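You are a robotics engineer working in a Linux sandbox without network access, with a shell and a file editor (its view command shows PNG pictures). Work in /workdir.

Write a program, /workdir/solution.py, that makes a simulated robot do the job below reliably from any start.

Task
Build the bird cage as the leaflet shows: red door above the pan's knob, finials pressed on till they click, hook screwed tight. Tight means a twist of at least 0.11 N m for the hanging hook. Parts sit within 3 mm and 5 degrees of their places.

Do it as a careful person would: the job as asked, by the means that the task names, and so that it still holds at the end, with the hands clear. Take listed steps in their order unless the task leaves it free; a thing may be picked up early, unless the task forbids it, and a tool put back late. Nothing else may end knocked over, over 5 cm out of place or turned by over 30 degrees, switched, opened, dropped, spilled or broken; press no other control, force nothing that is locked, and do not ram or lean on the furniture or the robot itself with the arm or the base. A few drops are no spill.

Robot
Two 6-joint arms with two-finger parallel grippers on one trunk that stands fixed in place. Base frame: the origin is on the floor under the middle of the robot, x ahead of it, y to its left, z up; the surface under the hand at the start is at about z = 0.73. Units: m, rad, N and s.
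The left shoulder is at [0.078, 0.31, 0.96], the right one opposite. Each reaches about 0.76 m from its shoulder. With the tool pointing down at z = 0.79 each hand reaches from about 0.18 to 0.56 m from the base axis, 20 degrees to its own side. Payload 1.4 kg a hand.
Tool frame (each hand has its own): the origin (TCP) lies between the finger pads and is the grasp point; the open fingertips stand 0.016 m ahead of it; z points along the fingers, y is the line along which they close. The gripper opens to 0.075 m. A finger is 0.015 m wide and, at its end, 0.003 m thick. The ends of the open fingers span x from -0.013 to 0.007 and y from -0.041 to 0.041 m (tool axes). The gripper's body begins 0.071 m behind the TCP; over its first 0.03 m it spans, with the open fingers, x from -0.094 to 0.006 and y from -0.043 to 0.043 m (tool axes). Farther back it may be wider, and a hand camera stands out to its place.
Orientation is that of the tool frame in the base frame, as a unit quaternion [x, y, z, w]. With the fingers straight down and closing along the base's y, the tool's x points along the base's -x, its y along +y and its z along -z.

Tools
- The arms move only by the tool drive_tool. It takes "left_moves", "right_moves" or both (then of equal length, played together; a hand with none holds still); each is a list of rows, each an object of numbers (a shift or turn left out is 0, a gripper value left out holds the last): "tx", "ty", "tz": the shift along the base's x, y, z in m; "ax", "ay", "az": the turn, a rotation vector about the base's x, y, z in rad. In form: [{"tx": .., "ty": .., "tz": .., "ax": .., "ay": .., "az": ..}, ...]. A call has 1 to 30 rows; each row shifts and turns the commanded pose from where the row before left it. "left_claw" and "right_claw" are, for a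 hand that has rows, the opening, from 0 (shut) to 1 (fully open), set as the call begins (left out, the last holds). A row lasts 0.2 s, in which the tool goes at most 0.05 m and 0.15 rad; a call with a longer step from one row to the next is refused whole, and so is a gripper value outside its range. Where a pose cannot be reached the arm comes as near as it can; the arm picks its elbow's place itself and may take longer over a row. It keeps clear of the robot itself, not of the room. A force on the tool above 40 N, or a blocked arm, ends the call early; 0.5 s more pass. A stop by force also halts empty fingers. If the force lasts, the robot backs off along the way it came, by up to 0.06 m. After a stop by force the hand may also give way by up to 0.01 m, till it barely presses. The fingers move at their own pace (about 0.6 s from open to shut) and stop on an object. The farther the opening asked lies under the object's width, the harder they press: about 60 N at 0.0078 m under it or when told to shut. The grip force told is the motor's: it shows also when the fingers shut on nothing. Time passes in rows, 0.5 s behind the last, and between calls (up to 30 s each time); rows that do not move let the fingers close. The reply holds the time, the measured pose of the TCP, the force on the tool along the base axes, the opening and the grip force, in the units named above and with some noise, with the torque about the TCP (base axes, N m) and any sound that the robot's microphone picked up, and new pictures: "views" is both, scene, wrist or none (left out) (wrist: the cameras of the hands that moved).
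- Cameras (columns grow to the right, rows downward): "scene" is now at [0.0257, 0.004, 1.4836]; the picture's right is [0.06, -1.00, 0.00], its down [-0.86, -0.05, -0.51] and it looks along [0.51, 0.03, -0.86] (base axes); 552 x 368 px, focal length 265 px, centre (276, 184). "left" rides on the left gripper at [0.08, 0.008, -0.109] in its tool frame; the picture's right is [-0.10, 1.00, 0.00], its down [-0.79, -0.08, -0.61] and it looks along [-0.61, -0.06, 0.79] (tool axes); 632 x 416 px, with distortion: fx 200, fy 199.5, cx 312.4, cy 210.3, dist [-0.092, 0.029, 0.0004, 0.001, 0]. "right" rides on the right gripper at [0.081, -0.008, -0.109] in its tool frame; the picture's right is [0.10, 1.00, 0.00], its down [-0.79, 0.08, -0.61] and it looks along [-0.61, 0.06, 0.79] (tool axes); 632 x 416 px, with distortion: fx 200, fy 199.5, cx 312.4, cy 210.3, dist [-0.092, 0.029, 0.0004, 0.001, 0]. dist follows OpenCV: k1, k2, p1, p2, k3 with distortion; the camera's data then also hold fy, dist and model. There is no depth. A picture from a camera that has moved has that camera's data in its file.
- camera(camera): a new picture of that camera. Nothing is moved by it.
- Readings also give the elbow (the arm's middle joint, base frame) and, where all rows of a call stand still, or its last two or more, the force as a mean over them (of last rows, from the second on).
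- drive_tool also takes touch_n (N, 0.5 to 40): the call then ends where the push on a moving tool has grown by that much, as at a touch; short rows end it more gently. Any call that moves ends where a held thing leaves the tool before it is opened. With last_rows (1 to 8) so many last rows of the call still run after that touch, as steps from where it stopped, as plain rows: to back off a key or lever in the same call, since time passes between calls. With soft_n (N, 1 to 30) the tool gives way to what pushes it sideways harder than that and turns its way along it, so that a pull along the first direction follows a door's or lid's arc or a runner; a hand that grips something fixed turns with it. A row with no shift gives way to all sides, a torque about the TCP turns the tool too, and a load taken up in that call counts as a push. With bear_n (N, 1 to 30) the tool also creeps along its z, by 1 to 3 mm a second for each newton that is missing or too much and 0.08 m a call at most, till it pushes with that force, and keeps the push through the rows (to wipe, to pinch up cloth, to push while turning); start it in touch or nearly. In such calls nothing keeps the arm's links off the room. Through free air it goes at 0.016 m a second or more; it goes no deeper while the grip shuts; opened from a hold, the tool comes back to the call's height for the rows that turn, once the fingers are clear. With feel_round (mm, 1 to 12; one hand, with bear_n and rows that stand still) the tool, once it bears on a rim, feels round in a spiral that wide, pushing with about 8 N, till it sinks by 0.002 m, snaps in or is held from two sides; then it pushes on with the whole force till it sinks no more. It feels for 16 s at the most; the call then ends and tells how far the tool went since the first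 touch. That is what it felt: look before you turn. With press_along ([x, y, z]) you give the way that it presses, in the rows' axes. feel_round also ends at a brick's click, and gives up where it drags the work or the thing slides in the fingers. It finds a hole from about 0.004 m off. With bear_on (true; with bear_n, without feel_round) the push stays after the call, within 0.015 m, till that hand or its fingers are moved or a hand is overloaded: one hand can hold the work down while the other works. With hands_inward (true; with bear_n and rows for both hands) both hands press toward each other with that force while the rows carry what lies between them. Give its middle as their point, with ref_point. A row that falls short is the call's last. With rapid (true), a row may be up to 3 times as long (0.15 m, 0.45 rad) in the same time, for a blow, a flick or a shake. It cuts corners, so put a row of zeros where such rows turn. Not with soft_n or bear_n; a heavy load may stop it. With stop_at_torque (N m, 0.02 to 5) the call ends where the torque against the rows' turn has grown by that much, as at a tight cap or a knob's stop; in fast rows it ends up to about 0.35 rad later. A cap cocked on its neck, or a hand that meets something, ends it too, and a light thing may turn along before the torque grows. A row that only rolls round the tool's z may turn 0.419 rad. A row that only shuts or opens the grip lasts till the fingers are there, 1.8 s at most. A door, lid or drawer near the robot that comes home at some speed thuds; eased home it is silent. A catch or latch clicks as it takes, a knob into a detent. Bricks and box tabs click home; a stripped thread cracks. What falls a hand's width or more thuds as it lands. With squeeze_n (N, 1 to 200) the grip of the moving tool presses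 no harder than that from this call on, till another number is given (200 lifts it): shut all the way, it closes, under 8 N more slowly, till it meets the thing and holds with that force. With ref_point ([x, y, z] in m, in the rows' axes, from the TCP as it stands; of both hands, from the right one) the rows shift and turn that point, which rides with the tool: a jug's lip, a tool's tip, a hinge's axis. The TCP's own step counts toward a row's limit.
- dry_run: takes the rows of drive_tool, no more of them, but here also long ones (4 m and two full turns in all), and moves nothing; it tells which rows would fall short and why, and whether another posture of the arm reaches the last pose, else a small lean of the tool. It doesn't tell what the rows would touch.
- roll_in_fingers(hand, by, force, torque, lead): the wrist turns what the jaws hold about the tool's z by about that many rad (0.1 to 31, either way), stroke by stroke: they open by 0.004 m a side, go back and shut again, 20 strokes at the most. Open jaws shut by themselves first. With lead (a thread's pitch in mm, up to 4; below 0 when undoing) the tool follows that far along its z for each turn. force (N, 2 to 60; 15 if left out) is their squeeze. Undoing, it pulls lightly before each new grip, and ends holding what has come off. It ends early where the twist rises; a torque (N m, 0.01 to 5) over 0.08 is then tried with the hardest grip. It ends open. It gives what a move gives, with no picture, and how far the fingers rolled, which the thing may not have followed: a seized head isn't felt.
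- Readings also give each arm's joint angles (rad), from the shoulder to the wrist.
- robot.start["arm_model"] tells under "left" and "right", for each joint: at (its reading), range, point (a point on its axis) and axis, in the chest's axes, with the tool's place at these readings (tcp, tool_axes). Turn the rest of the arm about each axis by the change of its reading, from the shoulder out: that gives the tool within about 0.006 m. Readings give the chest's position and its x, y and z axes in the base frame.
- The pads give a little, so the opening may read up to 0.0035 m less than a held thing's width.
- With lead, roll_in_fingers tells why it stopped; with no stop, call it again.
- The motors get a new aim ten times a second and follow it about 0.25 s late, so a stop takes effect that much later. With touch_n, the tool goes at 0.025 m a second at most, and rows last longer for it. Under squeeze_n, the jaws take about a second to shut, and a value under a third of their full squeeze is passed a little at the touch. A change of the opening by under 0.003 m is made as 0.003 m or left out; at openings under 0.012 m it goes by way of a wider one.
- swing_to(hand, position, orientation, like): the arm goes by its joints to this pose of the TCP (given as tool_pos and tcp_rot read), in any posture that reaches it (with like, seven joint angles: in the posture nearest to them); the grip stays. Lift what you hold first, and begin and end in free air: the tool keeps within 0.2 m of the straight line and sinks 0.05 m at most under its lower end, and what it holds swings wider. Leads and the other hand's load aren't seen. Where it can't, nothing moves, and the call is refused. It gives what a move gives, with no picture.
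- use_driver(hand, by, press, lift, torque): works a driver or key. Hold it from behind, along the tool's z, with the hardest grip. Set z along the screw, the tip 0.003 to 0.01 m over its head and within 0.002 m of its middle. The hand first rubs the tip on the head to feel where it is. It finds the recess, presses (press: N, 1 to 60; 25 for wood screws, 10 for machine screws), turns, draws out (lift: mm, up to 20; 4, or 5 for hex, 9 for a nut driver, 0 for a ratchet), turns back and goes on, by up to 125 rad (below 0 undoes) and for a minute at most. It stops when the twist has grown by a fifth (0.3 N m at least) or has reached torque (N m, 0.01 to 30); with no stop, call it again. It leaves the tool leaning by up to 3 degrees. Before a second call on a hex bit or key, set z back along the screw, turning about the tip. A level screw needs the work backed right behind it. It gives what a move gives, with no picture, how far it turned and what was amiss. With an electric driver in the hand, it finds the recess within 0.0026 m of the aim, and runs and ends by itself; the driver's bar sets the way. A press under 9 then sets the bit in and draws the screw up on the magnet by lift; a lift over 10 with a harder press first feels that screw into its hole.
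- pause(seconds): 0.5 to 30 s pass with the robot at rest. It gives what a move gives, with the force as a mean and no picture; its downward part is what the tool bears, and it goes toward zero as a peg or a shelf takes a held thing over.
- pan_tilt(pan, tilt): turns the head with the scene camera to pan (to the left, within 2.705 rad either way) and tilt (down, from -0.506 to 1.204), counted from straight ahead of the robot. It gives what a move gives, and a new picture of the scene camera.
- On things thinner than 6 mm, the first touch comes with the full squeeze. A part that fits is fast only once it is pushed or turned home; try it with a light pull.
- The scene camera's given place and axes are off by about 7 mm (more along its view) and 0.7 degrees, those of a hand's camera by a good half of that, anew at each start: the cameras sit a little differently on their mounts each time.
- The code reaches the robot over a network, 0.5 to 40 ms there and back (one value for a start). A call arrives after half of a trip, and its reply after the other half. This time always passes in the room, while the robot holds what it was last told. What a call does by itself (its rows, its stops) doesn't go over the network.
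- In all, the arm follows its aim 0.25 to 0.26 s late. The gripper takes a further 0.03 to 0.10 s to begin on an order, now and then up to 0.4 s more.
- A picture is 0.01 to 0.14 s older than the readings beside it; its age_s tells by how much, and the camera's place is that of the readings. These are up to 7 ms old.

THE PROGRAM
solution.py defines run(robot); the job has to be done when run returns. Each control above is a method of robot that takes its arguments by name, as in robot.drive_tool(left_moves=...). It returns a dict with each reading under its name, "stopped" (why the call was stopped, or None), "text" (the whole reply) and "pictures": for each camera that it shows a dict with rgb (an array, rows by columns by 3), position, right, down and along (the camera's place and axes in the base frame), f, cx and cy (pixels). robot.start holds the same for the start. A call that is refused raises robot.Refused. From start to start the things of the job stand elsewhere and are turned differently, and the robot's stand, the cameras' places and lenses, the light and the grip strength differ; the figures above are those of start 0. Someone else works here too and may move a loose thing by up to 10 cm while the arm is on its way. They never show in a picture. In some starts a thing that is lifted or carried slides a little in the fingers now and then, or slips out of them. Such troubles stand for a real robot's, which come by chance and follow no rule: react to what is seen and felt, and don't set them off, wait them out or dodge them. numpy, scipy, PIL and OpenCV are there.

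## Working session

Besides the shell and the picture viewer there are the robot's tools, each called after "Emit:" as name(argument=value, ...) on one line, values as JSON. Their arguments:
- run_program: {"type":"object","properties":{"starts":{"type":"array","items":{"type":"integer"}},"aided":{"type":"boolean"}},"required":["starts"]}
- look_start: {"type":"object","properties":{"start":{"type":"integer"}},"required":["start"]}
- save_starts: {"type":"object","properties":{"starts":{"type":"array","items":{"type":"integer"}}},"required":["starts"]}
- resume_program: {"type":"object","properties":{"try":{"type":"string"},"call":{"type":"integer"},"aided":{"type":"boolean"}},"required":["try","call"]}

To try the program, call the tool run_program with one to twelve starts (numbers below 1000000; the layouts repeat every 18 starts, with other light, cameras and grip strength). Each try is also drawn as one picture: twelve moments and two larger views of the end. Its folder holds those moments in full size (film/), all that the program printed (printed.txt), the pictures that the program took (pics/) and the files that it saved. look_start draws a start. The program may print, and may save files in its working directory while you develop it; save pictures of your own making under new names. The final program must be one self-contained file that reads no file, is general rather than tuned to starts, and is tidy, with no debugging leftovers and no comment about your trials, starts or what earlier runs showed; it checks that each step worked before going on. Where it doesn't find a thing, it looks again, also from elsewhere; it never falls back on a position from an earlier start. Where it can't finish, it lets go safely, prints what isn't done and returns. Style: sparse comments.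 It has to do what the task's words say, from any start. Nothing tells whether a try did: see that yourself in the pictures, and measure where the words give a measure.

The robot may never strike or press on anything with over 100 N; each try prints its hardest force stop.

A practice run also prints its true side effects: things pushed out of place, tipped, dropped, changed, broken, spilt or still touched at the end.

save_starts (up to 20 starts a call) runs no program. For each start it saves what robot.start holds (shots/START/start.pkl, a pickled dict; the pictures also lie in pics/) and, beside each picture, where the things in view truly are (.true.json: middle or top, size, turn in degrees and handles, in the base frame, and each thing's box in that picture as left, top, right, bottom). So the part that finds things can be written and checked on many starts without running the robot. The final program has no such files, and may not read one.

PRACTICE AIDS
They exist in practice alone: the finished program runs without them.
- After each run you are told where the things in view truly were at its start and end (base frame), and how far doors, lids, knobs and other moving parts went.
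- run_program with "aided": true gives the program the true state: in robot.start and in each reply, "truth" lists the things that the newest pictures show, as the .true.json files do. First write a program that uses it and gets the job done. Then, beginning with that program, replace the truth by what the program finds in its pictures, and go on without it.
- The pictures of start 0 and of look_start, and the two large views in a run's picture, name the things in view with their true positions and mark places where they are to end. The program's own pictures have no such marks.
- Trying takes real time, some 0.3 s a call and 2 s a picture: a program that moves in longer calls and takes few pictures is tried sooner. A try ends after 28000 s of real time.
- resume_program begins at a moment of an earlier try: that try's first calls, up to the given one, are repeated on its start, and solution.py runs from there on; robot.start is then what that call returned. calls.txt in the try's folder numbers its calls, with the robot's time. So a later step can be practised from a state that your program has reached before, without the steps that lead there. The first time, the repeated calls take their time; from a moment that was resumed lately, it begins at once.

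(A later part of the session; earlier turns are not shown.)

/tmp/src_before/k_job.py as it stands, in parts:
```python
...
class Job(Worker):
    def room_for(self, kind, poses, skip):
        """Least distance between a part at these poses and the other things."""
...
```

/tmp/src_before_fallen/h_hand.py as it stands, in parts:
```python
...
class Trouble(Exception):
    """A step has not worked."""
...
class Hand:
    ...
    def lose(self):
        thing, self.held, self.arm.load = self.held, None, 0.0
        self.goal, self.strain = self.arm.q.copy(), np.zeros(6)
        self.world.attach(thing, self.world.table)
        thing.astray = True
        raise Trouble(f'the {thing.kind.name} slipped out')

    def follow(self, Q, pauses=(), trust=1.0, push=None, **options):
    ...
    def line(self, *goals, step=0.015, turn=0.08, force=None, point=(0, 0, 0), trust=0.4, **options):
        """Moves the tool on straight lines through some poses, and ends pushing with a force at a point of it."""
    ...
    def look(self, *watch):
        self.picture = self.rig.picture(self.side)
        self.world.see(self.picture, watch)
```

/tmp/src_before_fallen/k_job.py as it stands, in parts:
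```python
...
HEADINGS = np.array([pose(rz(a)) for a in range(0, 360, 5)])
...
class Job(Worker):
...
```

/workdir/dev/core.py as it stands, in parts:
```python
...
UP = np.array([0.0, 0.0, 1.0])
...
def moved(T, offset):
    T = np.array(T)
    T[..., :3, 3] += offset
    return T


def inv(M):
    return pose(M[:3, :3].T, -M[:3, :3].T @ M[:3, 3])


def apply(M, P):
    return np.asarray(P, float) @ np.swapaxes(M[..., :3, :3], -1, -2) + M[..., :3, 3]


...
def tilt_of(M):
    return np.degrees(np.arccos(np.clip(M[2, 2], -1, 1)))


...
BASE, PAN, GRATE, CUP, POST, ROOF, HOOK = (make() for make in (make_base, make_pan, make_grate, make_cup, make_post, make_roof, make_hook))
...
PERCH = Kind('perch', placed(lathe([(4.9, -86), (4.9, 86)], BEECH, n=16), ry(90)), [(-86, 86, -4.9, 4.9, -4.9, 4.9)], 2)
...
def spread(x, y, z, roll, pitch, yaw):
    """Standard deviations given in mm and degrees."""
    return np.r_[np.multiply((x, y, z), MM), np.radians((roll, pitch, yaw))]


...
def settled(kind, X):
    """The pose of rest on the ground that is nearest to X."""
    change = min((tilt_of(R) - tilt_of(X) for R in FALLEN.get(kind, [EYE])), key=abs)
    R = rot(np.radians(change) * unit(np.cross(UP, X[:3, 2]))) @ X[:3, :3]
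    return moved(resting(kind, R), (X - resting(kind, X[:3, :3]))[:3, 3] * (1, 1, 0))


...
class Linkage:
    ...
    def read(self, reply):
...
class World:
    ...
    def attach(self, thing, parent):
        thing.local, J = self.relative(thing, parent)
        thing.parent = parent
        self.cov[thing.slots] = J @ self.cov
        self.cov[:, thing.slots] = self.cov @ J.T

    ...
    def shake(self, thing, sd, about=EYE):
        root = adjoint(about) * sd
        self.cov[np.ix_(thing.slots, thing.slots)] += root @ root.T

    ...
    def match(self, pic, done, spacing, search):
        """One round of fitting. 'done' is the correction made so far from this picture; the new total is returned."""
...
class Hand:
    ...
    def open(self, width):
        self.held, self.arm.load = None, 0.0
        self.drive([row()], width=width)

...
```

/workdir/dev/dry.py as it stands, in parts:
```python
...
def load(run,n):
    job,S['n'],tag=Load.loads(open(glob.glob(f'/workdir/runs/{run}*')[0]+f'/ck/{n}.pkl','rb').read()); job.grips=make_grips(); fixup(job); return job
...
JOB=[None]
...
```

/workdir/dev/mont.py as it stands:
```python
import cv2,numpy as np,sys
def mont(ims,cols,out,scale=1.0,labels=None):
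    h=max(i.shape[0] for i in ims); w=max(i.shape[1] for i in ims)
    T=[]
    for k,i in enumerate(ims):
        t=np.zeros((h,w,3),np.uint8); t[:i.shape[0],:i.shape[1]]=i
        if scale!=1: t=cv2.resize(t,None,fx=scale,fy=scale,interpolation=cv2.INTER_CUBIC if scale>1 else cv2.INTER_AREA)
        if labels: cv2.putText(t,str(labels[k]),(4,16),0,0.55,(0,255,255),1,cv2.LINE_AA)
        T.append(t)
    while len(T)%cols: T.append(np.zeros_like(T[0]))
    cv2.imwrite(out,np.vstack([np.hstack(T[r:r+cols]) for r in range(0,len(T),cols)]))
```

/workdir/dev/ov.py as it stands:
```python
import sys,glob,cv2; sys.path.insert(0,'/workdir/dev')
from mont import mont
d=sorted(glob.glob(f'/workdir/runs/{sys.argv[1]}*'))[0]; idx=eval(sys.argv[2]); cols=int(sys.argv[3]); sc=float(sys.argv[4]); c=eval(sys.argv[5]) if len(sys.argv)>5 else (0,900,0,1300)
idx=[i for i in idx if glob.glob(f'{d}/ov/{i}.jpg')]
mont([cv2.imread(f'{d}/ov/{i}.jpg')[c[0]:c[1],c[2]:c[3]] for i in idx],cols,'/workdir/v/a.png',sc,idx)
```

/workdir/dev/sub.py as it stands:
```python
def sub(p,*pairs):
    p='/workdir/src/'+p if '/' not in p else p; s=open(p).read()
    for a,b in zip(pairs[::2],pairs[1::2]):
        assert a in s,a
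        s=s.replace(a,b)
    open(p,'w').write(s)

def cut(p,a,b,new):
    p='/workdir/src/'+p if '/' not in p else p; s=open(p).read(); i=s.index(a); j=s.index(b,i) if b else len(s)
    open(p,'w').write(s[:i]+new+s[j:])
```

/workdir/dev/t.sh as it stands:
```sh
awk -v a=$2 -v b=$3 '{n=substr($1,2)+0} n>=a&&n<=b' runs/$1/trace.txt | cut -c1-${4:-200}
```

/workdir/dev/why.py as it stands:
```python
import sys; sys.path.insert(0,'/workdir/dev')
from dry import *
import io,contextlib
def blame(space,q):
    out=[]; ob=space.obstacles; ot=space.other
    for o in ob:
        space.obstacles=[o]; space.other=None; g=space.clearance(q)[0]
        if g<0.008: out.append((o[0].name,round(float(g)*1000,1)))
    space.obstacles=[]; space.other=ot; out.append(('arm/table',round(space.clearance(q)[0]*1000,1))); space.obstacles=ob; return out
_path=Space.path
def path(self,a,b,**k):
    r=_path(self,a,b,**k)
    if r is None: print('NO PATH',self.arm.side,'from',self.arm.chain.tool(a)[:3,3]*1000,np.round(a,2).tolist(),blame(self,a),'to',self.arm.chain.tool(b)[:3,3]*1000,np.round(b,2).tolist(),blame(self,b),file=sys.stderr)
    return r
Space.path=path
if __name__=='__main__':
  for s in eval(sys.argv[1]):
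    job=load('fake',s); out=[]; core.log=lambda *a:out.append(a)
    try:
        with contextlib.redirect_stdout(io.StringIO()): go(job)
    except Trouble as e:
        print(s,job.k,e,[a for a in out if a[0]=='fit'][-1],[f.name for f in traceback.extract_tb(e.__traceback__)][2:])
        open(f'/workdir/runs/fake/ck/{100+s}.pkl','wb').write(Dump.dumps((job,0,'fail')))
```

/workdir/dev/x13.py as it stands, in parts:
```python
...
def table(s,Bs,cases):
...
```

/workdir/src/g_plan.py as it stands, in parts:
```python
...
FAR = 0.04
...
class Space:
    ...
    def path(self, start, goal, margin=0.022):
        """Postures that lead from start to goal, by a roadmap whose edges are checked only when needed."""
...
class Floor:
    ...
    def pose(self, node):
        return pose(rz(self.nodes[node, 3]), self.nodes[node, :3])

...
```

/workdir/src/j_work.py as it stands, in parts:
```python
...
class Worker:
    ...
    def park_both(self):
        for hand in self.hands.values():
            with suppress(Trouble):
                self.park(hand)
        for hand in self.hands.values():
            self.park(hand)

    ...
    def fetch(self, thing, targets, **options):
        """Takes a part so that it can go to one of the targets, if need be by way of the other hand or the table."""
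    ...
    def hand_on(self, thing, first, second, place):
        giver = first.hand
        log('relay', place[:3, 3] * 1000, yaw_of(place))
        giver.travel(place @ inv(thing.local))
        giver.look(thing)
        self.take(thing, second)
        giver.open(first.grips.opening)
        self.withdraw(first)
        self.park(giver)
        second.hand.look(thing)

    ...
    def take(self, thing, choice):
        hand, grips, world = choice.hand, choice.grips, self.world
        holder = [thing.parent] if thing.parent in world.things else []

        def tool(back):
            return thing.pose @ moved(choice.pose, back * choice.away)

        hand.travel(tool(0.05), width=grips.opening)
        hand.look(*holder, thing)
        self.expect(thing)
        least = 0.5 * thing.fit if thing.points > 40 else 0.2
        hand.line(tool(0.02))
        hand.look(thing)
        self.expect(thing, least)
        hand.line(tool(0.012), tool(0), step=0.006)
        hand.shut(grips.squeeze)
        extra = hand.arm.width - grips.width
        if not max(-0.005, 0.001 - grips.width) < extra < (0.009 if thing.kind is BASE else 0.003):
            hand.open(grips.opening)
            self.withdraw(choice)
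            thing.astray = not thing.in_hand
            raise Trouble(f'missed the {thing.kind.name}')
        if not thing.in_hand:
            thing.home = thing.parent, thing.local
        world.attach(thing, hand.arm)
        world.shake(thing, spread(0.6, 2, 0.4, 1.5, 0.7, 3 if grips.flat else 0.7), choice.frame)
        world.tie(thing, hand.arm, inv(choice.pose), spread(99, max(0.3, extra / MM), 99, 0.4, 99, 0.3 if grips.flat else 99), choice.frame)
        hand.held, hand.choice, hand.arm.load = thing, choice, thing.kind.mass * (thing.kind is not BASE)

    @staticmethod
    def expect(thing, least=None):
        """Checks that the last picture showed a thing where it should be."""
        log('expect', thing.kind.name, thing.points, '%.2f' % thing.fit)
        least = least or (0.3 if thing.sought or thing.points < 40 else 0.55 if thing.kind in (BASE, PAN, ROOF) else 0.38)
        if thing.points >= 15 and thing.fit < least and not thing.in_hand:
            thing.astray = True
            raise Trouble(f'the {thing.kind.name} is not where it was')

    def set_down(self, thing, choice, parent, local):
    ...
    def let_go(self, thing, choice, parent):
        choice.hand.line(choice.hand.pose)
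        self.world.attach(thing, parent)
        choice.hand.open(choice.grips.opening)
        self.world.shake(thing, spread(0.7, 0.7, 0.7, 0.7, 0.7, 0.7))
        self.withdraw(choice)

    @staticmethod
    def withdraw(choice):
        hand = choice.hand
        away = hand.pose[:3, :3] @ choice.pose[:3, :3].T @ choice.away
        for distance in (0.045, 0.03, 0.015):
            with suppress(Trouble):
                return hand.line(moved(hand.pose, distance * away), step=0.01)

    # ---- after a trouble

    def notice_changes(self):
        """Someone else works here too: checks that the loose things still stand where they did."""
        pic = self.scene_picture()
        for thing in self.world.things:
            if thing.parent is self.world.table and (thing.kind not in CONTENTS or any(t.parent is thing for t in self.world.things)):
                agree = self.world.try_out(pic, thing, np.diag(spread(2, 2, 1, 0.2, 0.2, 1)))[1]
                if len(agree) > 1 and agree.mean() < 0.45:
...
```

```bash
cd /workdir; cat dev/x18.py; cat dev/x17.py; sed -n 110,198p src/g_plan.py; grep -n "table.pose\[2\|\.floor" src/*.py
```

```text
"""Dry runs with a fallen part."""
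import sys; sys.path.insert(0,'/workdir/dev')
from why import *
def search(self,thing):
    self.park_both(); thing.local=settled(thing.kind,thing.local); thing.astray=False
Job.search=search
STEP={'CUP':6,'POST':8,'PERCH':14,'FINIAL':19,'HOOK':23,'ROOF':18,'GRATE':5}
name=sys.argv[1]; kind=KINDS[name]
for s in eval(sys.argv[2]):
    f=f'/workdir/runs/fake/ck/{1000*STEP[name]+s}.pkl'
    core.log=lambda *a:None
    if not os.path.exists(f):
        job=load('fake',s)
        with contextlib.redirect_stdout(io.StringIO()): go(job,STEP[name])
        open(f,'wb').write(Dump.dumps((job,0,'x')))
    for rep in range(int(sys.argv[3])):
        job=load('fake',1000*STEP[name]+s); rng=np.random.default_rng(100*s+rep); w=job.world; JOB[0]=job
        t=min([t for t in w.of_kind(kind) if not t.seated],key=lambda t:abs(t.pose[1,3])); a,b=t.pose[:2,3],job.one(BASE).pose[:2,3]
        Rs=[R for R in FALLEN.get(kind,[rz(0)]) if tilt_of(R)>45] or [rz(0)]; R=Rs[rng.integers(len(Rs))]
        for _ in range(3000):
            p=a+(b-a)*rng.uniform(0,.6)+rng.normal(0,.04,2); X=pose(rz(rng.uniform(0,360)),(*p,0))@resting(kind,R); P=apply(w.table.pose@X,kind.points)
            if room_for(P,w.things,t)>0.003 and P[:,0].min()>job.front-.02 and w.fences[2].distance(P).min()>0: break
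        t.parent,t.local,t.home=w.table,X,(w.table,X); out=[]; core.log=lambda *a:out.append(a); t0=time.time(); room=room_for(P,w.things,t); fr=min(f.distance(P).min() for f in w.fences)
        try:
            with contextlib.redirect_stdout(io.StringIO()): go(job,STEP[name]+1)
            r='ok'
        except Trouble as e: r='FAIL %s'%e; open(f'/workdir/runs/fake/ck/{100+s}.pkl','wb').write(Dump.dumps((job,0,'fail')))
        print(s,rep,np.round(p*1000).astype(int),'t%.0f room %.0f %.0f'%(tilt_of(X),room*1000,fr*1000),r,'%.0fs'%(time.time()-t0),*[f'{a[2][0]}{a[3]}' if a[0]=='fit' else 'relay' for a in out if a[0] in('fit','relay')],flush=True)
import sys; sys.path.insert(0,'/workdir/dev')
from x8 import *
def search(run,n,kind,c,r=0.25,verbose=True):
    w,pic,_=loadpic(run,n); t=[t for t in w.of_kind(kind) if t.astray or t.sought][0]; others=[o for o in w.things if o is not t]
    F=Finder(w,pic,True); c=np.array(c); out=[]; t0=time.time()
    for R in FALLEN.get(kind,[rz(0)]):
        s,X,a,b=F.find(Pattern([(kind,resting(kind,R))]),c-r,c+r,others); out.append((s,X,a,b))
    print(run,n,pic.camera,'%.0fs'%(time.time()-t0),' | '.join('%.2f (%.2f %.2f) %s t%.0f r%.0f'%(s,a,b,np.round(X[:3,3]*1000).astype(int),tilt_of(X),np.degrees(np.arctan2(X[2,1],-X[2,0]))) if X is not None else '-' for s,X,a,b in out))
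if __name__=='__main__':
    for n in (144,146,149,152): search('024_start51',n,CUP,(0.4,-0.3))
    for n in (632,635,637): search('024_start56',n,HOOK,(0.4,-0.2))
    search('024_start59',645,HOOK,(0.4,-0.2))
            T[:, :3, :3] = Rotation.from_rotvec(size * rng.normal(0, 0.3, (count, 3))).as_matrix() @ T[:, :3, :3]
            Q = np.r_[exits, np.clip(self.arm.chain.solve(T), JOINT_LOW + 0.1, JOINT_HIGH - 0.1)]
            Q = Q[joint_room(Q) > 0]
            Q = np.r_[ends, Q[free(Q)]]
            cost, checked = cdist(Q * JOINT_SPAN, Q * JOINT_SPAN) ** power + 0.05 ** power, set()
            for _ in range(count // 3):
                total, before = dijkstra(cost, indices=0, return_predecessors=True)
                if not np.isfinite(total[1]):
                    break
                route = [1]
                while route[0]:
                    route.insert(0, before[route[0]])
                for a, b in zip(route, route[1:]):
                    if (a, b) not in checked and not edge_free(Q[a], Q[b]):
                        cost[a, b] = cost[b, a] = np.inf
                        break
                    checked.add((a, b))
                else:
                    return shortened(Q[route])
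        return None


class Floor:
    """Where the base can be slid to between the other things, on a grid of places and turns."""

    CELL = 0.002

    def __init__(self, world, base, front, ignored=()):
        free = np.ones((500, 500), np.uint8)
        obstacles = [(t.kind, t.pose) for t in world.things if not (t.rides_on(base) or t in ignored or t.in_hand)]
        for kind, M in obstacles + [(kind, EYE) for kind in world.fences]:
            for centre, half in zip(kind.centres, kind.halves):
                cv2.fillConvexPoly(free, cv2.convexHull(self.cells(apply(M, centre + half * list(product(SIGNS, repeat=3))))), 0)
        self.field = cv2.distanceTransform(free, cv2.DIST_L2, 5) * self.CELL
        points = np.concatenate([apply(inv(base.pose) @ t.pose, t.kind.points) for t in world.things if t.rides_on(base)])
        hull = cv2.convexHull(points[:, :2].astype(np.float32))[:, 0]
        rim = [np.linspace(a, b, 2 + int(np.linalg.norm(b - a) / 0.012)) for a, b in zip(hull, np.roll(hull, 1, 0))]
        self.rim, self.front, self.here = np.pad(np.concatenate(rim), ((0, 0), (0, 1))), front, base.pose

    def cells(self, P):
        return np.clip(np.rint((P[..., :2] + (0, 0.5)) / self.CELL), 0, 499).astype(np.int32)

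    def room(self, P):
        """Least distance of some points from the other things."""
        column, line = np.moveaxis(self.cells(P), -1, 0)
        return self.field[line, column].min(-1)

    def gap(self, B):
        overhang = self.front - 0.015 - apply(B, QUARTERS * BASE.high)[:, 0].min()
        return min(self.room(apply(B, self.rim)), -overhang)

    def explore(self):
        """Poses that the base can reach with some room around it, as (effort, node), the easiest first."""
        x, y, z = self.here[:3, 3]
        xs, ys = np.arange(37, 70) / 100, np.arange(-20, 26) / 100
        places = np.stack(np.meshgrid(xs, ys, [z], indexing='ij'), -1).reshape(-1, 1, 3)
        turns, gaps = np.arange(0, 360, 7.5), []
        for yaw in turns:
            nearest = places[:, 0, 0] + (QUARTERS * BASE.high @ rz(yaw).T)[:, 0].min()
            gaps.append(np.minimum(self.room(places + self.rim @ rz(yaw).T), nearest + 0.015 - self.front))
        self.nodes = np.array([(*place[0], yaw) for yaw in turns for place in places])
        self.gaps = np.concatenate(gaps)
        index = np.arange(len(self.nodes)).reshape(len(turns), len(xs), len(ys))
        start = index[round(yaw_of(self.here) / 7.5) % len(turns), np.abs(xs - x).argmin(), np.abs(ys - y).argmin()]
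        pairs = [(index, np.roll(index, 1, 0)), (index[:, 1:], index[:, :-1]), (index[..., 1:], index[..., :-1])]
        a, b = np.concatenate([np.reshape(pair, (2, -1)) for pair in pairs], 1)
        gap = np.minimum(self.gaps[a], self.gaps[b])
        keep = gap >= min(0.002, self.gaps[start])
        graph = coo_matrix((1 + (0.012 / np.maximum(gap[keep], 0.001)) ** 2, (a[keep], b[keep])), (index.size,) * 2)
        effort, self.before = dijkstra(graph, False, start, return_predecessors=True)
        return [(effort[k], k) for k in np.argsort(effort) if effort[k] < 3000 and self.gaps[k] > 0.012]

    def pose(self, node):
        return pose(rz(self.nodes[node, 3]), self.nodes[node, :3])

    def route(self, node):
        """Poses at short intervals along a straightened way to a node."""
        path = [node]
        while self.before[path[0]] >= 0:
            path.insert(0, self.before[path[0]])
        route = [self.here]
        while len(path) > 1 or len(route) == 1:
            for k in range(len(path) - 1, -1, -1):
                way = [between(route[-1], self.pose(path[k]), t) for t in np.linspace(0, 1, k + 3)[1:]]
                if k <= 1 or min(map(self.gap, way)) >= min(self.gaps[path[:k + 1]].min(), 0.014) - 0.002:
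                    break
            count = steps_between(route[-1], way[-1], 0.04, 0.27)
            route, path = route + [between(route[-1], way[-1], (i + 1) / count) for i in range(count)], path[k:]
        return route[1:]
src/c_view.py:162:        count = np.floor(angle * pic.f[0] / spacing + (index * 0.618) % 1).astype(int)
src/f_find.py:126:            cells = np.unique(np.floor(places / (jitter * 2 + 1e-9)), axis=0, return_index=True)[1]
src/g_plan.py:43:        self.arm, self.floor, self.berth = arm, world.table.pose[2, 3], world.berth
src/g_plan.py:67:        gap = np.minimum(P[:, 2] - radius - self.floor, FAR)
src/j_work.py:261:        grid = np.array(list(product(np.arange(self.front, 0.53, 0.02), np.arange(-0.44, 0.45, 0.02), [world.table.pose[2, 3]])))
```

```bash
cd /workdir; python3 - <<'E'
import sys; sys.path.insert(0,'dev')
from sub import *
sub('g_plan.py','self.arm, self.floor, self.berth = arm, world.table.pose[2, 3], world.berth','self.arm, self.floor, self.berth = arm, inv(world.table.pose)[2], world.berth',
 'gap = np.minimum(P[:, 2] - radius - self.floor, FAR)','gap = np.minimum(P @ self.floor[:3] + self.floor[3] - radius, FAR)')
sub('j_work.py','''        grid = np.array(list(product(np.arange(self.front, 0.53, 0.02), np.arange(-0.44, 0.45, 0.02), [world.table.pose[2, 3]])))
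''','''        grid = apply(world.table.pose, list(product(np.arange(self.front, 0.53, 0.02), np.arange(-0.44, 0.45, 0.02), [0])))
''')
E
python3 dev/build.py
cat > dev/x21.py <<'E'
import re,glob,cv2,numpy as np,sys
tiles=[]
for f in sorted(glob.glob('/workdir/runs/%s_*/trace.txt'%sys.argv[1])):
    L=open(f).read().split('\n'); d=f[:-9]; cur=None
    for l in L:
        m=re.match(r'\[(\d+)\] (find dropped (\w+) scene|RESULT (\w+) (\w+)(.*))',l)
        if not m: continue
        if m[3] and cur is None: cur=int(m[1])
        if m[4]:
            if m[5]=='FAILED' and cur and m[4]!='perch':
                im=cv2.imread(f'{d}ov/{cur}.jpg'); im=im[230:600,60:620] if m[4]=='post' else im[230:600,500:1060]
                im=im.copy(); cv2.putText(im,f'{d[-3:-1]} {cur} {m[4]}{m[6][:40]}',(4,16),0,.55,(0,255,255),1); tiles.append(im)
            cur=None
print(len(tiles))
while len(tiles)%4: tiles.append(tiles[0]*0)
cv2.imwrite('/workdir/v/a.png',np.vstack([np.hstack(tiles[k:k+4]) for k in range(0,len(tiles),4)]))
E
python3 dev/x21.py 025
```

```text
26
```

View /workdir/v/a.png

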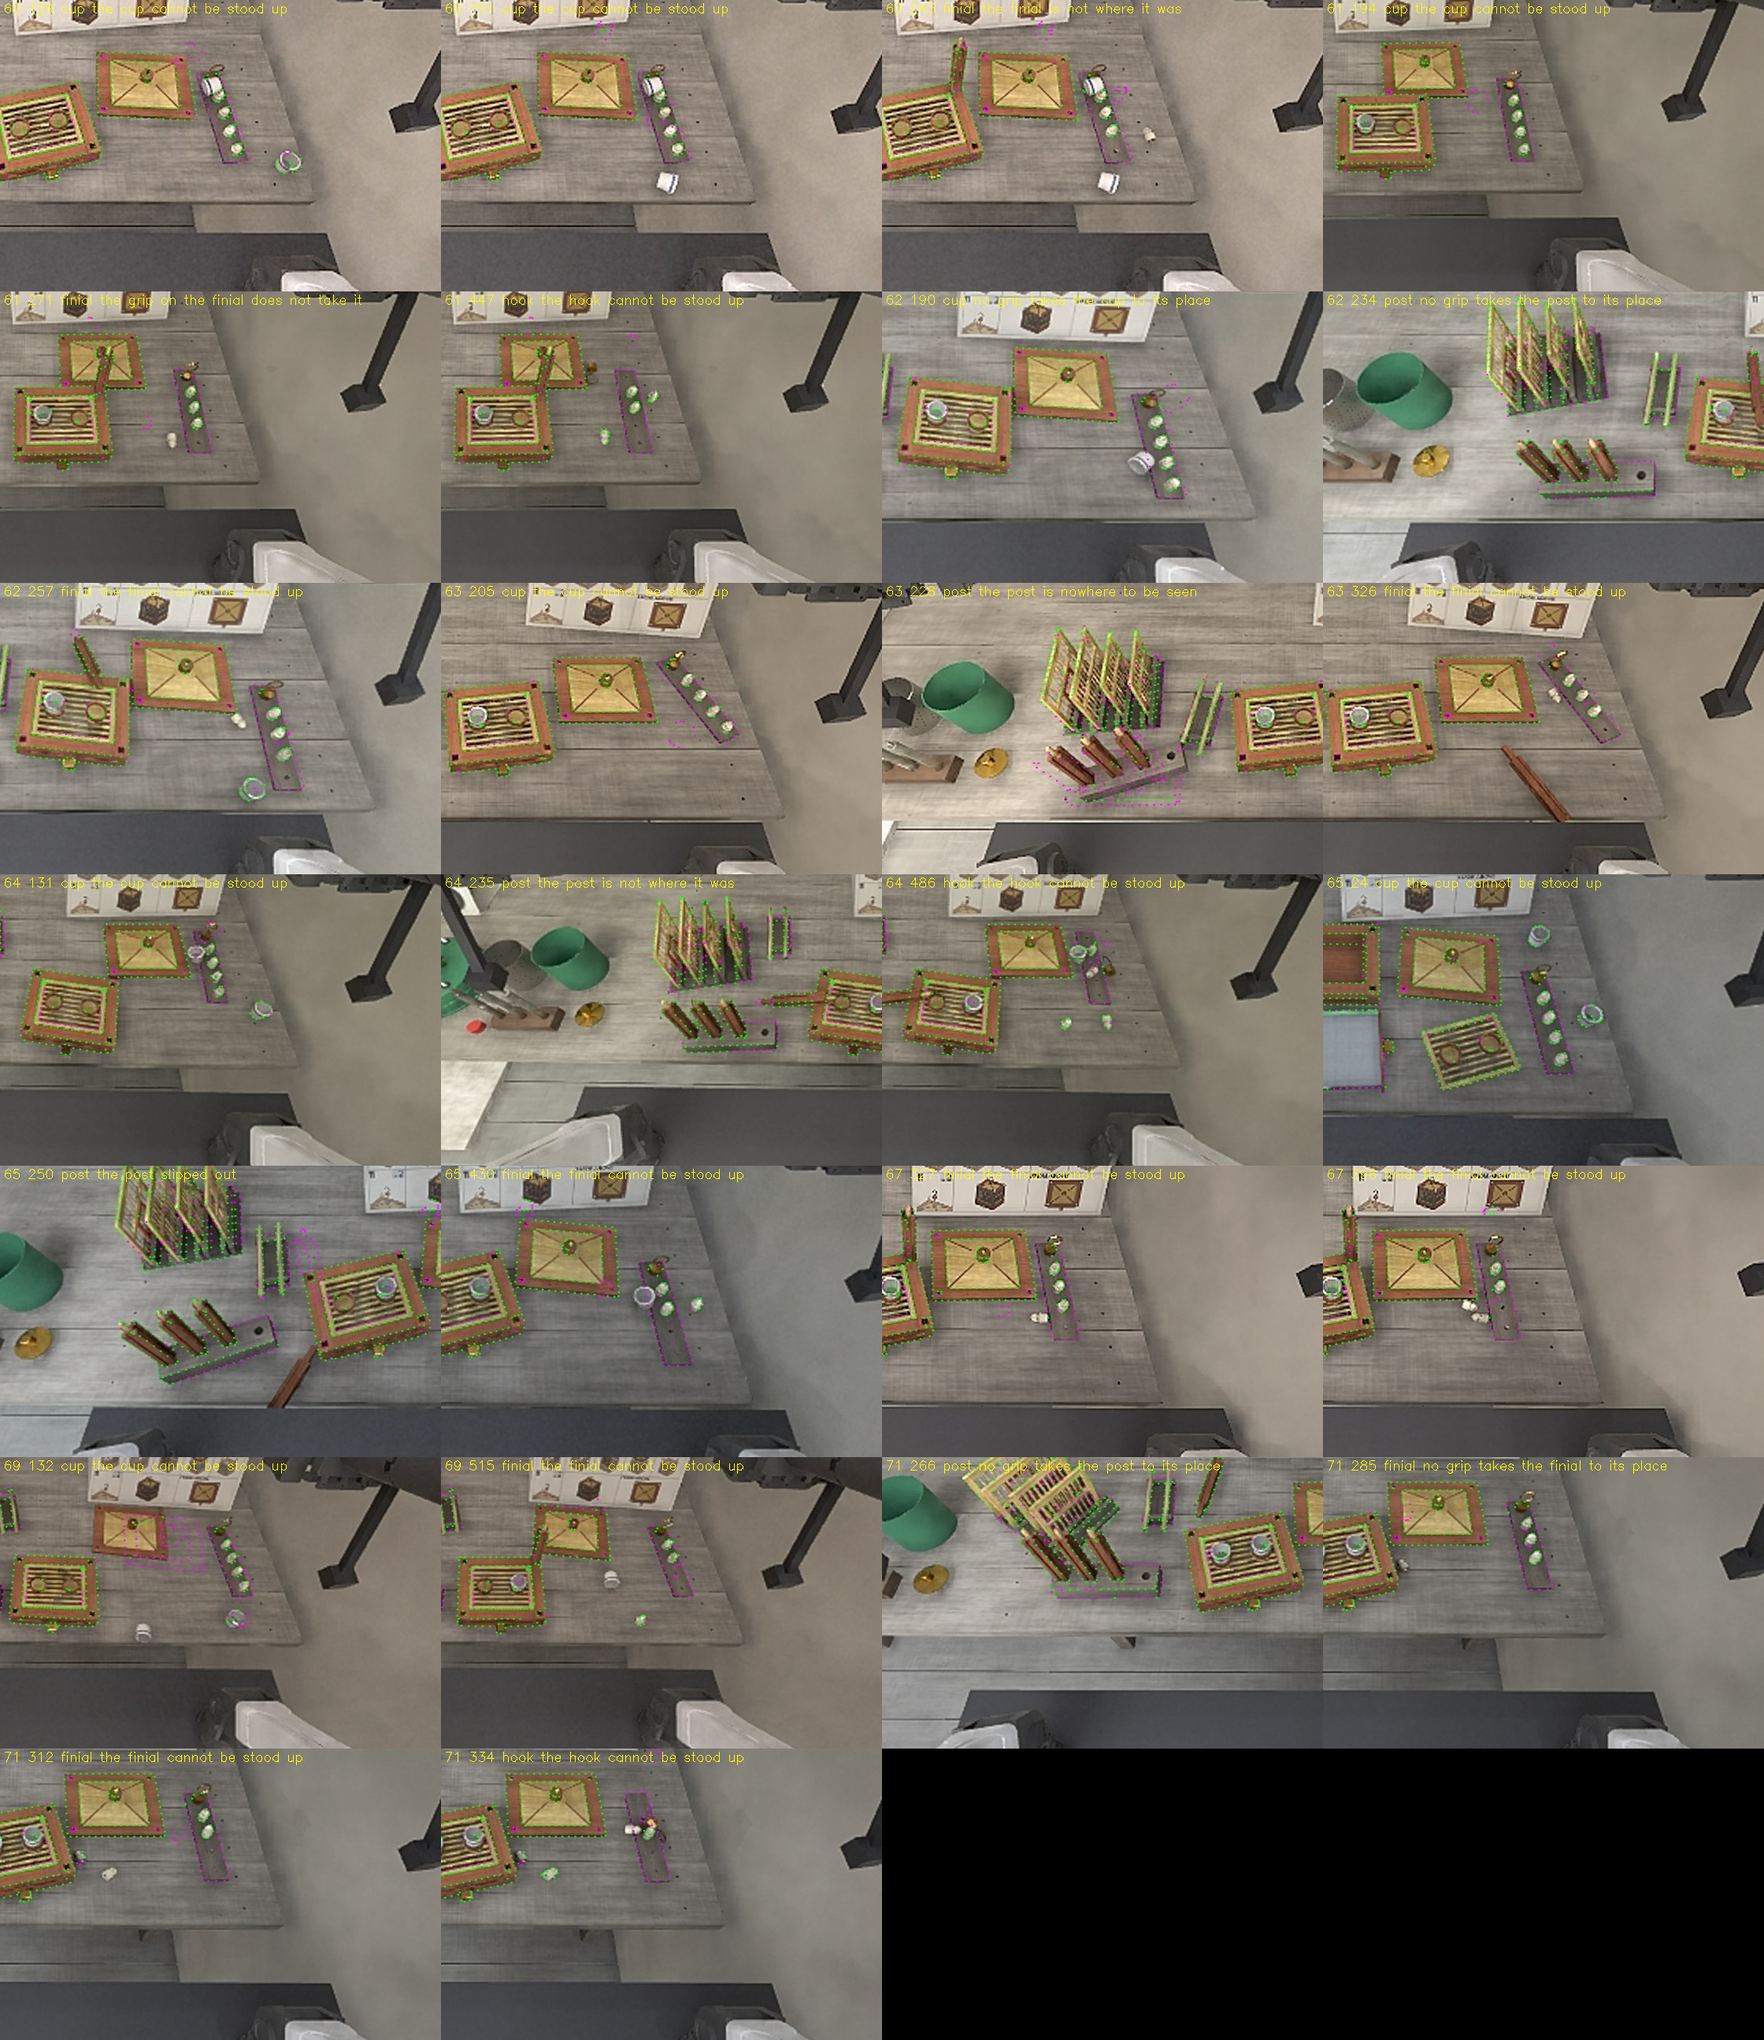

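```bash
cd /workdir; bash dev/t.sh 025_start63 217 228 170; echo; grep -n "changed?\|find again\|TROUBLE" runs/025_start69/trace.txt | head -12; echo;  grep -n "changed?\|find again\|TROUBLE" runs/025_start71/trace.txt | head -20; python3 dev/ov.py 025_start63 "[219,221,224]" 3 0.7
```

```text
[217] drive_tool l 1 {'left_claw': 1.0} t 397.3 F [0.0, -0.1, -0.4] w 74.4
[218] drive_tool r 1 {'right_claw': 1.0} t 398.0 F [0.0, 0.1, -0.4] w 75.0
[218] == checkpoint cup real 682
[219] pan_tilt r 0 {'pan': 0.0, 'tilt': 1.05} t 399.1 F [-0.6, 0.8, -0.3] w 75.0
[219] fit post right 0.24 tilt 50 [  0.   0. 150.] 0.0
[220] drive_tool r 22 {'right_claw': 0.47} t 404.2 F [-0.1, -0.5, 0.5] w 35.1
[221] see right inn 2.0 0.37 post block:0.41/57 [-0.   0.3  0.   0.   0.   0. ] post:0.80/139 [-0.   0.1  0.   0.1 -0.  -0.1]
[221] expect post 139 0.80
[222] drive_tool r 3  t 405.6 F [0.1, -0.2, -0.2] w 35.1
[223] see right inn 0.3 0.11 post:0.72/147 [-0.   0.1 -0.   0.  -0.  -0. ]
[224] drive_tool r 5  t 407.5 F [0.0, -0.5, -0.3] w 35.1
[225] drive_tool r 1 {'squeeze_n': 200, 'right_claw': 0.0} t 408.4 F [-0.4, -1.6, 0.7] w 21.3
[226] drive_tool r 7  t 410.4 F [-0.6, 0.6, -1.1] w 6.3
[226] TROUBLE the post slipped out
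[226] == checkpoint trouble real 693
[227] drive_tool r 25  t 416.0 F [0.5, 0.3, 0.1] w 6.3
[228] pan_tilt r 0 {'pan': 0.0, 'tilt': 1.05} t 417.0 F [0.3, 0.4, 0.4] w 6.3
[228] see scene inn 0.4 0.02
[228] guess post scene 0.0 [0. 0. 0. 0. 0. 0.]
[228] find dropped post scene 0.64 [229.8 197.4 739.7] t91 r-0 |
[228] truth ['grooved post [259, 345, 832] [0.022, 0.022, 0.193]', 'grooved post [276, 294, 832] [0.022, 0.022, 0.193]', 'grooved post [292, 245, 832] [0.022, 0.022, 0.19

183:[130] TROUBLE the cup slipped out
195:[135] changed? roof 70 0.11
196:[135] find again roof scene 0.9 (array([ 581.4, -229. ,  724.9]), np.float64(84.18689345530909))
198:[135] TROUBLE the cup cannot be stood up
202:[137] TROUBLE the cup cannot be stood up
205:[138] TROUBLE the cup cannot be stood up
208:[139] TROUBLE the cup cannot be stood up
228:[152] TROUBLE the cup slipped out
354:[241] TROUBLE the post slipped out
511:[344] TROUBLE the post does not go in
629:[419] TROUBLE the finial slipped out
657:[434] TROUBLE missed the finial

180:[128] TROUBLE the cup slipped out
268:[186] TROUBLE the cup slipped out
370:[254] changed? rack 43 0.34
371:[254] find again rack scene 0.31 (array([552.6, 468.5, 726.7]), np.float64(-35.23256641315964))
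385:[264] TROUBLE the post slipped out
395:[267] TROUBLE no grip takes the post to its place
398:[268] TROUBLE no grip takes the post to its place
401:[269] TROUBLE no grip takes the post to its place
404:[270] TROUBLE no grip takes the post to its place
424:[283] TROUBLE the finial slipped out
447:[293] TROUBLE no grip takes the finial to its place
451:[295] TROUBLE no grip takes the finial to its place
454:[296] TROUBLE no grip takes the finial to its place
457:[297] TROUBLE no grip takes the finial to its place
477:[310] TROUBLE the finial slipped out
491:[315] TROUBLE the finial cannot be stood up
495:[317] TROUBLE the finial cannot be stood up
498:[318] TROUBLE the finial cannot be stood up
501:[319] TROUBLE the finial cannot be stood up
521:[332] TROUBLE the hook slipped out
```

```bash
cd /workdir; bash dev/t.sh 025_start71 252 264 150; python3 - <<'E'
import cv2,numpy as np
a=[cv2.imread(f'runs/025_start63/ov/{n}.jpg') for n in (221,223)]+[cv2.imread(f'runs/025_start63/ov/228.jpg')]
import glob
b=[cv2.imread(f'runs/025_start71/ov/{n}.jpg') for n in (3,)]
fs=sorted(glob.glob('runs/025_start71/pics/*scene.png')); print(fs[-14:-1][:3])
f=lambda im:cv2.resize(im,(758,500),interpolation=cv2.INTER_AREA)
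cv2.imwrite('v/a.png',np.vstack([np.hstack([f(a[0]),f(a[1])]),np.hstack([f(a[2]),f(b[0])])]))
E
```

```text
[252] drive_tool l 6  t 484.9 F [-0.2, -0.8, -0.1] w 49.7
[253] see left inn 1.5 0.24 base:0.88/157 [-0.1 -0.1  0.   0.  -0.   0. ] cup:0.96/46 [-0.1 -0.3  0.2  0.1 -0.1  0. ]
[253] seated cup [-0.2 -0.3  0.2  0.1 -0.1  0. ] 46 0.9623710354797856
[253] expect cup 46 0.96
[253] RESULT cup ok
[253] == checkpoint cup real 803
[254] pan_tilt r 0 {'pan': 0.0, 'tilt': 1.05} t 486.2 F [0.4, 0.5, 0.2] w 75.1
[254] changed? rack 43 0.34
[254] find again rack scene 0.31 (array([552.6, 468.5, 726.7]), np.float64(-35.23256641315964))
[254] fit post left 0.24 tilt 50 [  0.   0. 150.] -90.00000000000001
[255] drive_tool l 20 {'left_claw': 0.47} t 492.2 F [-0.5, -0.6, -0.1] w 34.8
[256] see left inn 1.3 0.50 post block:0.40/23 [ 0.  -0.1  0.  -0.  -0.  -0. ] post:0.96/108 [-0.1  0.   0.   0.   0.   0. ]
[256] expect post 108 0.96
[257] drive_tool l 4  t 494.0 F [-0.5, 0.1, 0.1] w 34.8
[258] see left inn 0.2 0.08 post:0.94/149 [-0.  0. -0.  0.  0. -0.]
[259] drive_tool l 5  t 495.9 F [0.4, -0.1, -0.3] w 34.8
[260] drive_tool l 1 {'squeeze_n': 200, 'left_claw': 0.0} t 496.8 F [0.2, -0.3, -0.6] w 21.3
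[261] drive_tool l 7  t 498.7 F [-1.1, -0.3, -0.8] w 21.3
[262] see left inn 0.2 0.09 post:0.81/131 [ 1.1  0.1  0.2  0.  -0.4 -0. ]
[263] drive_tool l 9  t 501.4 F [-0.6, 0.0, -0.7] w 21.3
[263] DROPPING post [516.7 115.5 883. ]
[264] drive_tool l 4 {'left_claw': 0.47} t 502.8 F [-1.2, 0.8, -1.2] w 35.1 heard: thud
[264] TROUBLE the post slipped out
[264] == checkpoint trouble real 821
['runs/025_start71/pics/349_scene.png', 'runs/025_start71/pics/350_scene.png', 'runs/025_start71/pics/353_scene.png']
```

View /workdir/v/a.png

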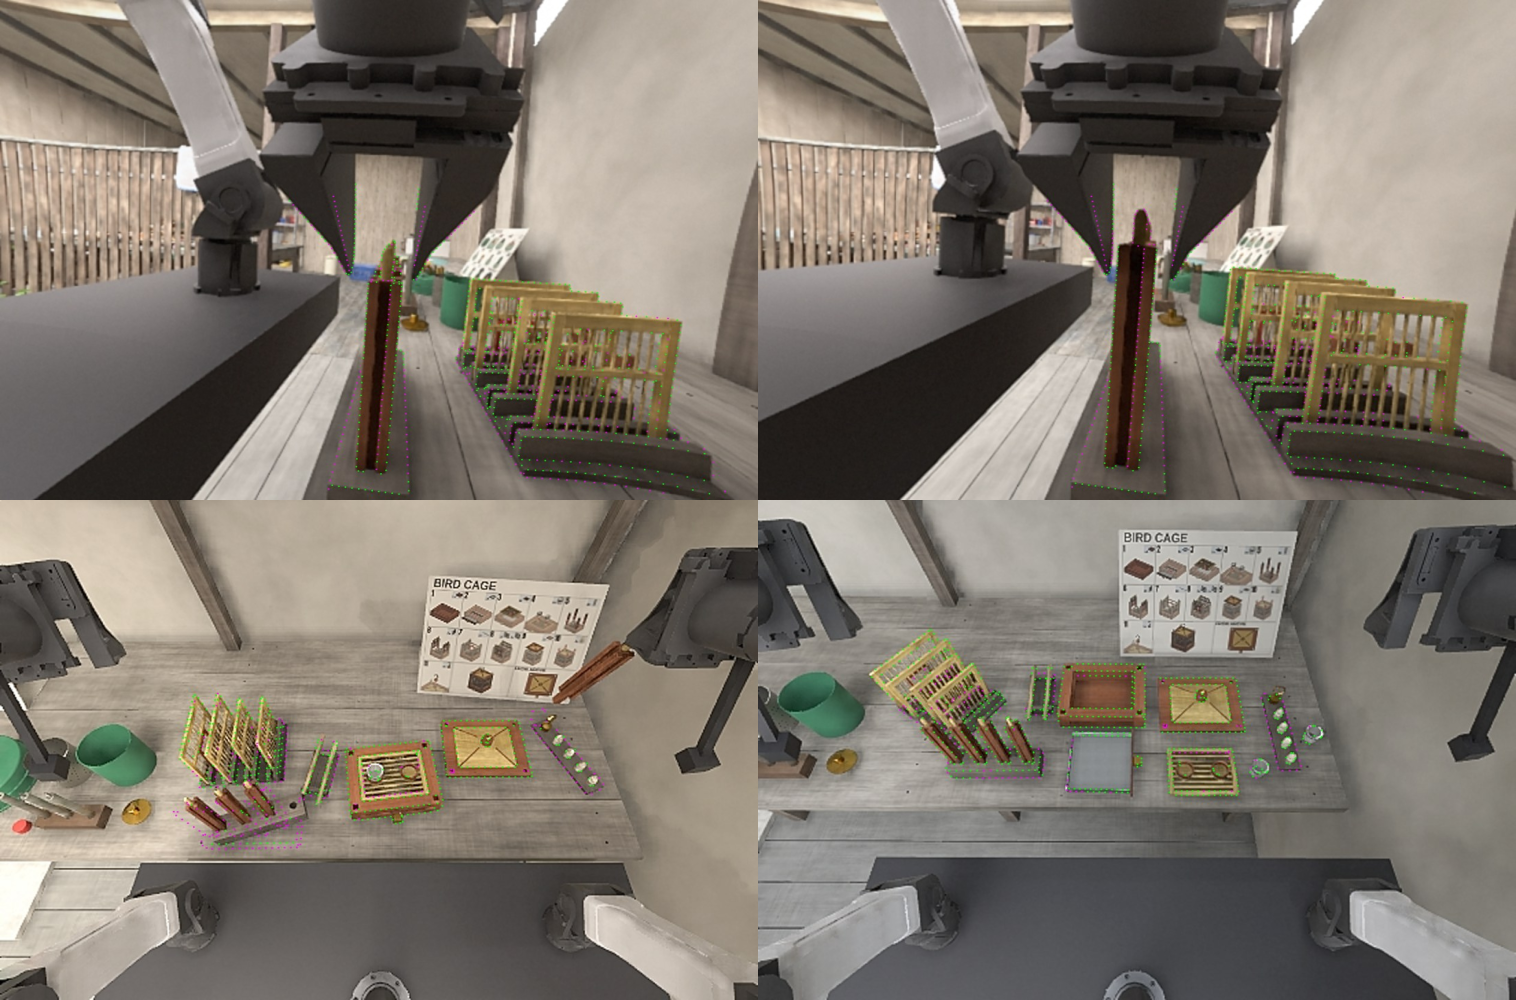

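```bash
cd /workdir; python3 - <<'E'
import sys,re; sys.path.insert(0,'dev')
from sub import *
sub('h_hand.py','''        thing, self.held, self.arm.load = self.held, None, 0.0
        self.goal, self.strain = self.arm.q.copy(), np.zeros(6)
        self.world.attach(thing, self.world.table)
        thing.astray = True
        raise Trouble(f'the {thing.kind.name} slipped out')
''','''        thing, self.goal, self.strain = self.held, self.arm.q.copy(), np.zeros(6)
        self.world.attach(thing, self.world.table)
        thing.astray = True
        self.leave(self.choice)
        raise Trouble(f'the {thing.kind.name} slipped out')

    def leave(self, choice):
        """Opens the fingers and draws them away from a part."""
        self.open(choice.grips.opening)
        away = self.pose[:3, :3] @ choice.pose[:3, :3].T @ choice.away
        for distance in (0.045, 0.03, 0.015):
            with suppress(Trouble):
                return self.line(moved(self.pose, distance * away), step=0.01)
''')
cut('j_work.py','''    @staticmethod
    def withdraw(choice):''','''    # ---- after a trouble''','')
sub('j_work.py','''        giver.open(first.grips.opening)
        self.withdraw(first)
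''','''        giver.leave(first)
''','''            hand.open(grips.opening)
            self.withdraw(choice)
''','''            hand.leave(choice)
''','''        choice.hand.open(choice.grips.opening)
        self.world.shake(thing, spread(0.7, 0.7, 0.7, 0.7, 0.7, 0.7))
        self.withdraw(choice)
''','''        self.world.shake(thing, spread(0.7, 0.7, 0.7, 0.7, 0.7, 0.7))
        choice.hand.leave(choice)
''')
sub('k_job.py','''            hand.open(choice.grips.opening)
            self.withdraw(choice)
        hand.look(*(t''','''            hand.leave(choice)
        hand.look(*(t''','''                hand.open(choice.grips.opening)
                return self.withdraw(choice)
''','''                return hand.leave(choice)
''','''                self.withdraw(choice)
                if thing.local''','''                hand.leave(choice)
                if thing.local''')
E
python3 dev/build.py; grep -n "withdraw" src/*.py
cat > dev/x22.py <<'E'
"""Replays the states in which a dropped part could not be taken."""
from why import *
def search(self,thing):
    self.park_both(); thing.local=settled(thing.kind,thing.local); thing.astray=False
Job.search=search
def cases(pat):
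    for f in sorted(glob.glob('/workdir/runs/%s/trace.txt'%pat)):
        seen=False
        for l in open(f):
            m=re.match(r'\[(\d+)\] TROUBLE (?:the (\w+) cannot be stood up|no grip takes the (\w+))',l)
            if m and not seen: seen=True; yield f.split('/')[3],int(m[1]),m[2] or m[3]
            if 'RESULT' in l: seen=False
def case(run,n,name):
    job=load(run,n); JOB[0]=job; w=job.world
    ts=[t for t in w.things if t.kind.name==name and t.parent is w.table and not t.seated and t.home]
    return job,(ts[0] if ts else None)
if __name__=='__main__':
  for run,n,name in list(cases(sys.argv[1]))[int(sys.argv[2])::2]:
    job,t=case(run,n,name); w=job.world
    if t is None: continue
    P=apply(t.pose,t.kind.points); near=sorted((round(room_for(P,[o],t)*1000),o.kind.name) for o in w.things if o is not t)[:2]
    head=(run,n,name,np.round(t.pose[:3,3]*1000).astype(int),'t%.0f'%tilt_of(t.pose),near,'fence %.0f'%(1000*min(f.distance(P).min() for f in w.fences)))
    out=[]; core.log=lambda *a:out.append(a); t0=time.time()
    X=pose(None,(0.33,-0.2 if t.kind not in (PERCH,POST) else 0.2,0.85))
    try:
        with contextlib.redirect_stdout(io.StringIO()): job.fetch(t,[(None,[X@T,moved(X@T,.03*UP)]) for T in HEADINGS[::3]])
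        r='ok'
    except Trouble as e: r='FAIL %s'%e
    print(*head,r,'%.0fs'%(time.time()-t0),*[f'{a[2][0]}{a[3]}' if a[0]=='fit' else 'relay' for a in out if a[0] in('fit','relay')],flush=True)
E
export OMP_NUM_THREADS=1; (python3 dev/x22.py "025_*" 0 > /tmp/a.txt 2>&1 & python3 dev/x22.py "025_*" 1 > /tmp/b.txt 2>&1; wait); sort /tmp/a.txt /tmp/b.txt | cut -c1-200
```

```text
025_start60 132 cup [ 676 -262  756] t180 [(40, 'base'), (40, 'cup')] fence 0 FAIL the cup cannot be stood up 3s
025_start60 154 cup [ 518 -357  753] t95 [(0, 'finial'), (0, 'hook')] fence 118 FAIL the cup cannot be stood up 3s
025_start60 431 perch [535 267 730] t0 [(11, 'rack'), (24, 'perch rest')] fence 142 FAIL no grip takes the perch to its place 4s
025_start61 203 cup [ 673 -131  750] t81 [(3, 'roof'), (40, 'base')] fence 0 FAIL the cup cannot be stood up 0s
025_start61 450 hook [ 541 -281  739] t90 [(1, 'roof'), (40, 'base')] fence 126 FAIL the hook cannot be stood up 2s
025_start61 470 perch [517 160 731] t0 [(17, 'perch rest'), (40, 'base')] fence 68 ok 0s l-0.07
025_start62 215 cup [ 219 -394  732] t0 [(34, 'strip'), (40, 'base')] fence 184 FAIL no grip takes the cup to its place 4s
025_start62 240 post [590 -90 738] t89 [(0, 'base'), (0, 'pan')] fence 0 ok 0s r-0.26
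025_start62 323 finial [ 593 -411  738] t90 [(29, 'roof'), (40, 'base')] fence 0 FAIL the finial cannot be stood up 2s
025_start62 408 perch [331 126 735] t0 [(5, 'post block'), (32, 'perch')] fence 253 ok 0s l-0.07
025_start63 212 cup [ 568 -401  766] t86 [(0, 'hook'), (17, 'strip')] fence 28 FAIL the cup cannot be stood up 1s
025_start63 341 finial [ 474 -403  734] t89 [(16, 'strip'), (32, 'finial')] fence 124 ok 1s r-0.22 r0.09
025_start63 400 perch [445 174 731] t1 [(0, 'perch rest'), (6, 'post')] fence 101 FAIL no grip takes the perch to its place 4s
025_start64 160 cup [ 539 -376  756] t171 [(0, 'strip'), (1, 'roof')] fence 107 FAIL the cup cannot be stood up 2s
025_start64 489 hook [ 489 -454  736] t94 [(2, 'strip'), (12, 'finial')] fence 87 FAIL the hook cannot be stood up 1s
025_start64 509 perch [462 168 730] t1 [(1, 'rack'), (25, 'short panel')] fence 168 ok 0s l-0.09
025_start65 192 cup [605 -89 761] t179 [(5, 'roof'), (40, 'base')] fence 0 FAIL the cup cannot be stood up 3s
025_start65 439 finial [ 373 -414  730] t1 [(32, 'strip'), (40, 'base')] fence 56 ok 0s r0.07
025_start66 505 perch [552 -92 734] t0 [(5, 'roof'), (21, 'base')] fence 0 ok 0s r-0.35
025_start67 378 finial [ 624 -277  736] t90 [(40, 'base'), (40, 'cup')] fence 0 FAIL the finial cannot be stood up 1s
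025_start67 403 finial [ 386 -182  738] t90 [(7, 'roof'), (22, 'strip')] fence 200 FAIL the finial cannot be stood up 2s
025_start67 493 perch [487 339 733] t1 [(0, 'perch rest'), (18, 'rack')] fence 97 ok 0s l-0.12
025_start69 135 cup [ 675 -309  740] t84 [(0, 'roof'), (40, 'base')] fence 0 FAIL the cup cannot be stood up 1s
025_start69 518 finial [ 316 -371  727] t1 [(40, 'base'), (40, 'cup')] fence 179 ok 0s r0.08
025_start69 597 perch [564 190 730] t0 [(4, 'rack'), (12, 'perch rest')] fence 133 ok 0s l-0.13
025_start71 267 post [553 161 737] t90 [(40, 'base'), (40, 'cup')] fence 0 ok 3s l-0.38 l0.01
025_start71 293 finial [435 -78 727] t1 [(19, 'base'), (40, 'cup')] fence 255 ok 0s r0.09
025_start71 315 finial [ 406 -145  736] t90 [(40, 'base'), (40, 'cup')] fence 284 ok 1s r-0.34 r0.09
025_start71 341 hook [ 530 -348  746] t94 [(0, 'finial'), (1, 'strip')] fence 71 FAIL the hook cannot be stood up 2s
025_start71 361 perch [508 184 731] t1 [(0, 'base'), (6, 'perch')] fence 179 ok 0s l-0.06
```

```bash
cd /workdir; python3 dev/ov.py 025_start60 "[245,247,249]" 3 0.6; cp v/a.png /tmp/1.png; python3 dev/ov.py 025_start62 "[259,261,263]" 3 0.6; cp v/a.png /tmp/2.png;  python3 dev/ov.py 025_start67 "[369,371,373]" 3 0.6; grep "find dropped finial" runs/025_start67/trace.txt | head -12; python3 -c "
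import cv2,numpy as np
cv2.imwrite('v/a.png',np.vstack([cv2.imread(f) for f in ('/tmp/1.png','/tmp/2.png','v/a.png')]))"
```

```text
[327] find dropped finial scene 0.78 [ 616.1 -155.6  727.5] t1 r-11 | 0.95 [ 357.9 -229.1  738.2] t90 r1 |
[329] find dropped finial right 0.68 [565.5 133.7 728. ] t1 r-19 | 0.74 [472.4  16.2 783.3] t91 r1 |
[331] find dropped finial right 0.68 [ 352.9 -219.9  729.4] t1 r99 | 0.89 [ 358.4 -229.2  738.1] t90 r1 |
[333] find dropped finial right 0.72 [569.5 140.7 727.4] t0 r-121 | 0.72 [496.1  44.4 783. ] t91 r-1 |
[335] find dropped finial right 0.68 [ 572.6 -153.3  736.2] t2 r-50 | 0.77 [ 627.1 -144.2  736.3] t89 r-0 |
[337] find dropped finial right 0.63 [455.8 126.4 774.9] t1 r-48 | 0.72 [455.8 126.8 783.5] t91 r-1 |
[339] find dropped finial right 0.67 [466.2 103.9 773.7] t0 r91 | 0.75 [ 623.  -145.2  735.9] t89 r-1 |
[341] find dropped finial right 0.70 [ 614.6 -101.4  727.2] t1 r172 | 0.78 [ 623.3 -321.5  735.7] t89 r1 |
[344] find dropped finial left 0.79 [523.4 103.7 728.1] t1 r-58 | 0.92 [ 360.3 -230.1  737.7] t89 r1 |
[347] find dropped finial right 0.67 [564.7 134.2 727.7] t1 r-81 | 0.72 [490.5  38.4 782.8] t90 r-0 |
[350] find dropped finial left 0.74 [478.   58.3 774.2] t1 r-7 | 0.78 [507.7  12.1 736.6] t90 r-0 |
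[352] find dropped finial left 0.66 [388.5 -95.8 737. ] t1 r10 | 0.70 [384.  -96.6 745.9] t91 r0 |
```

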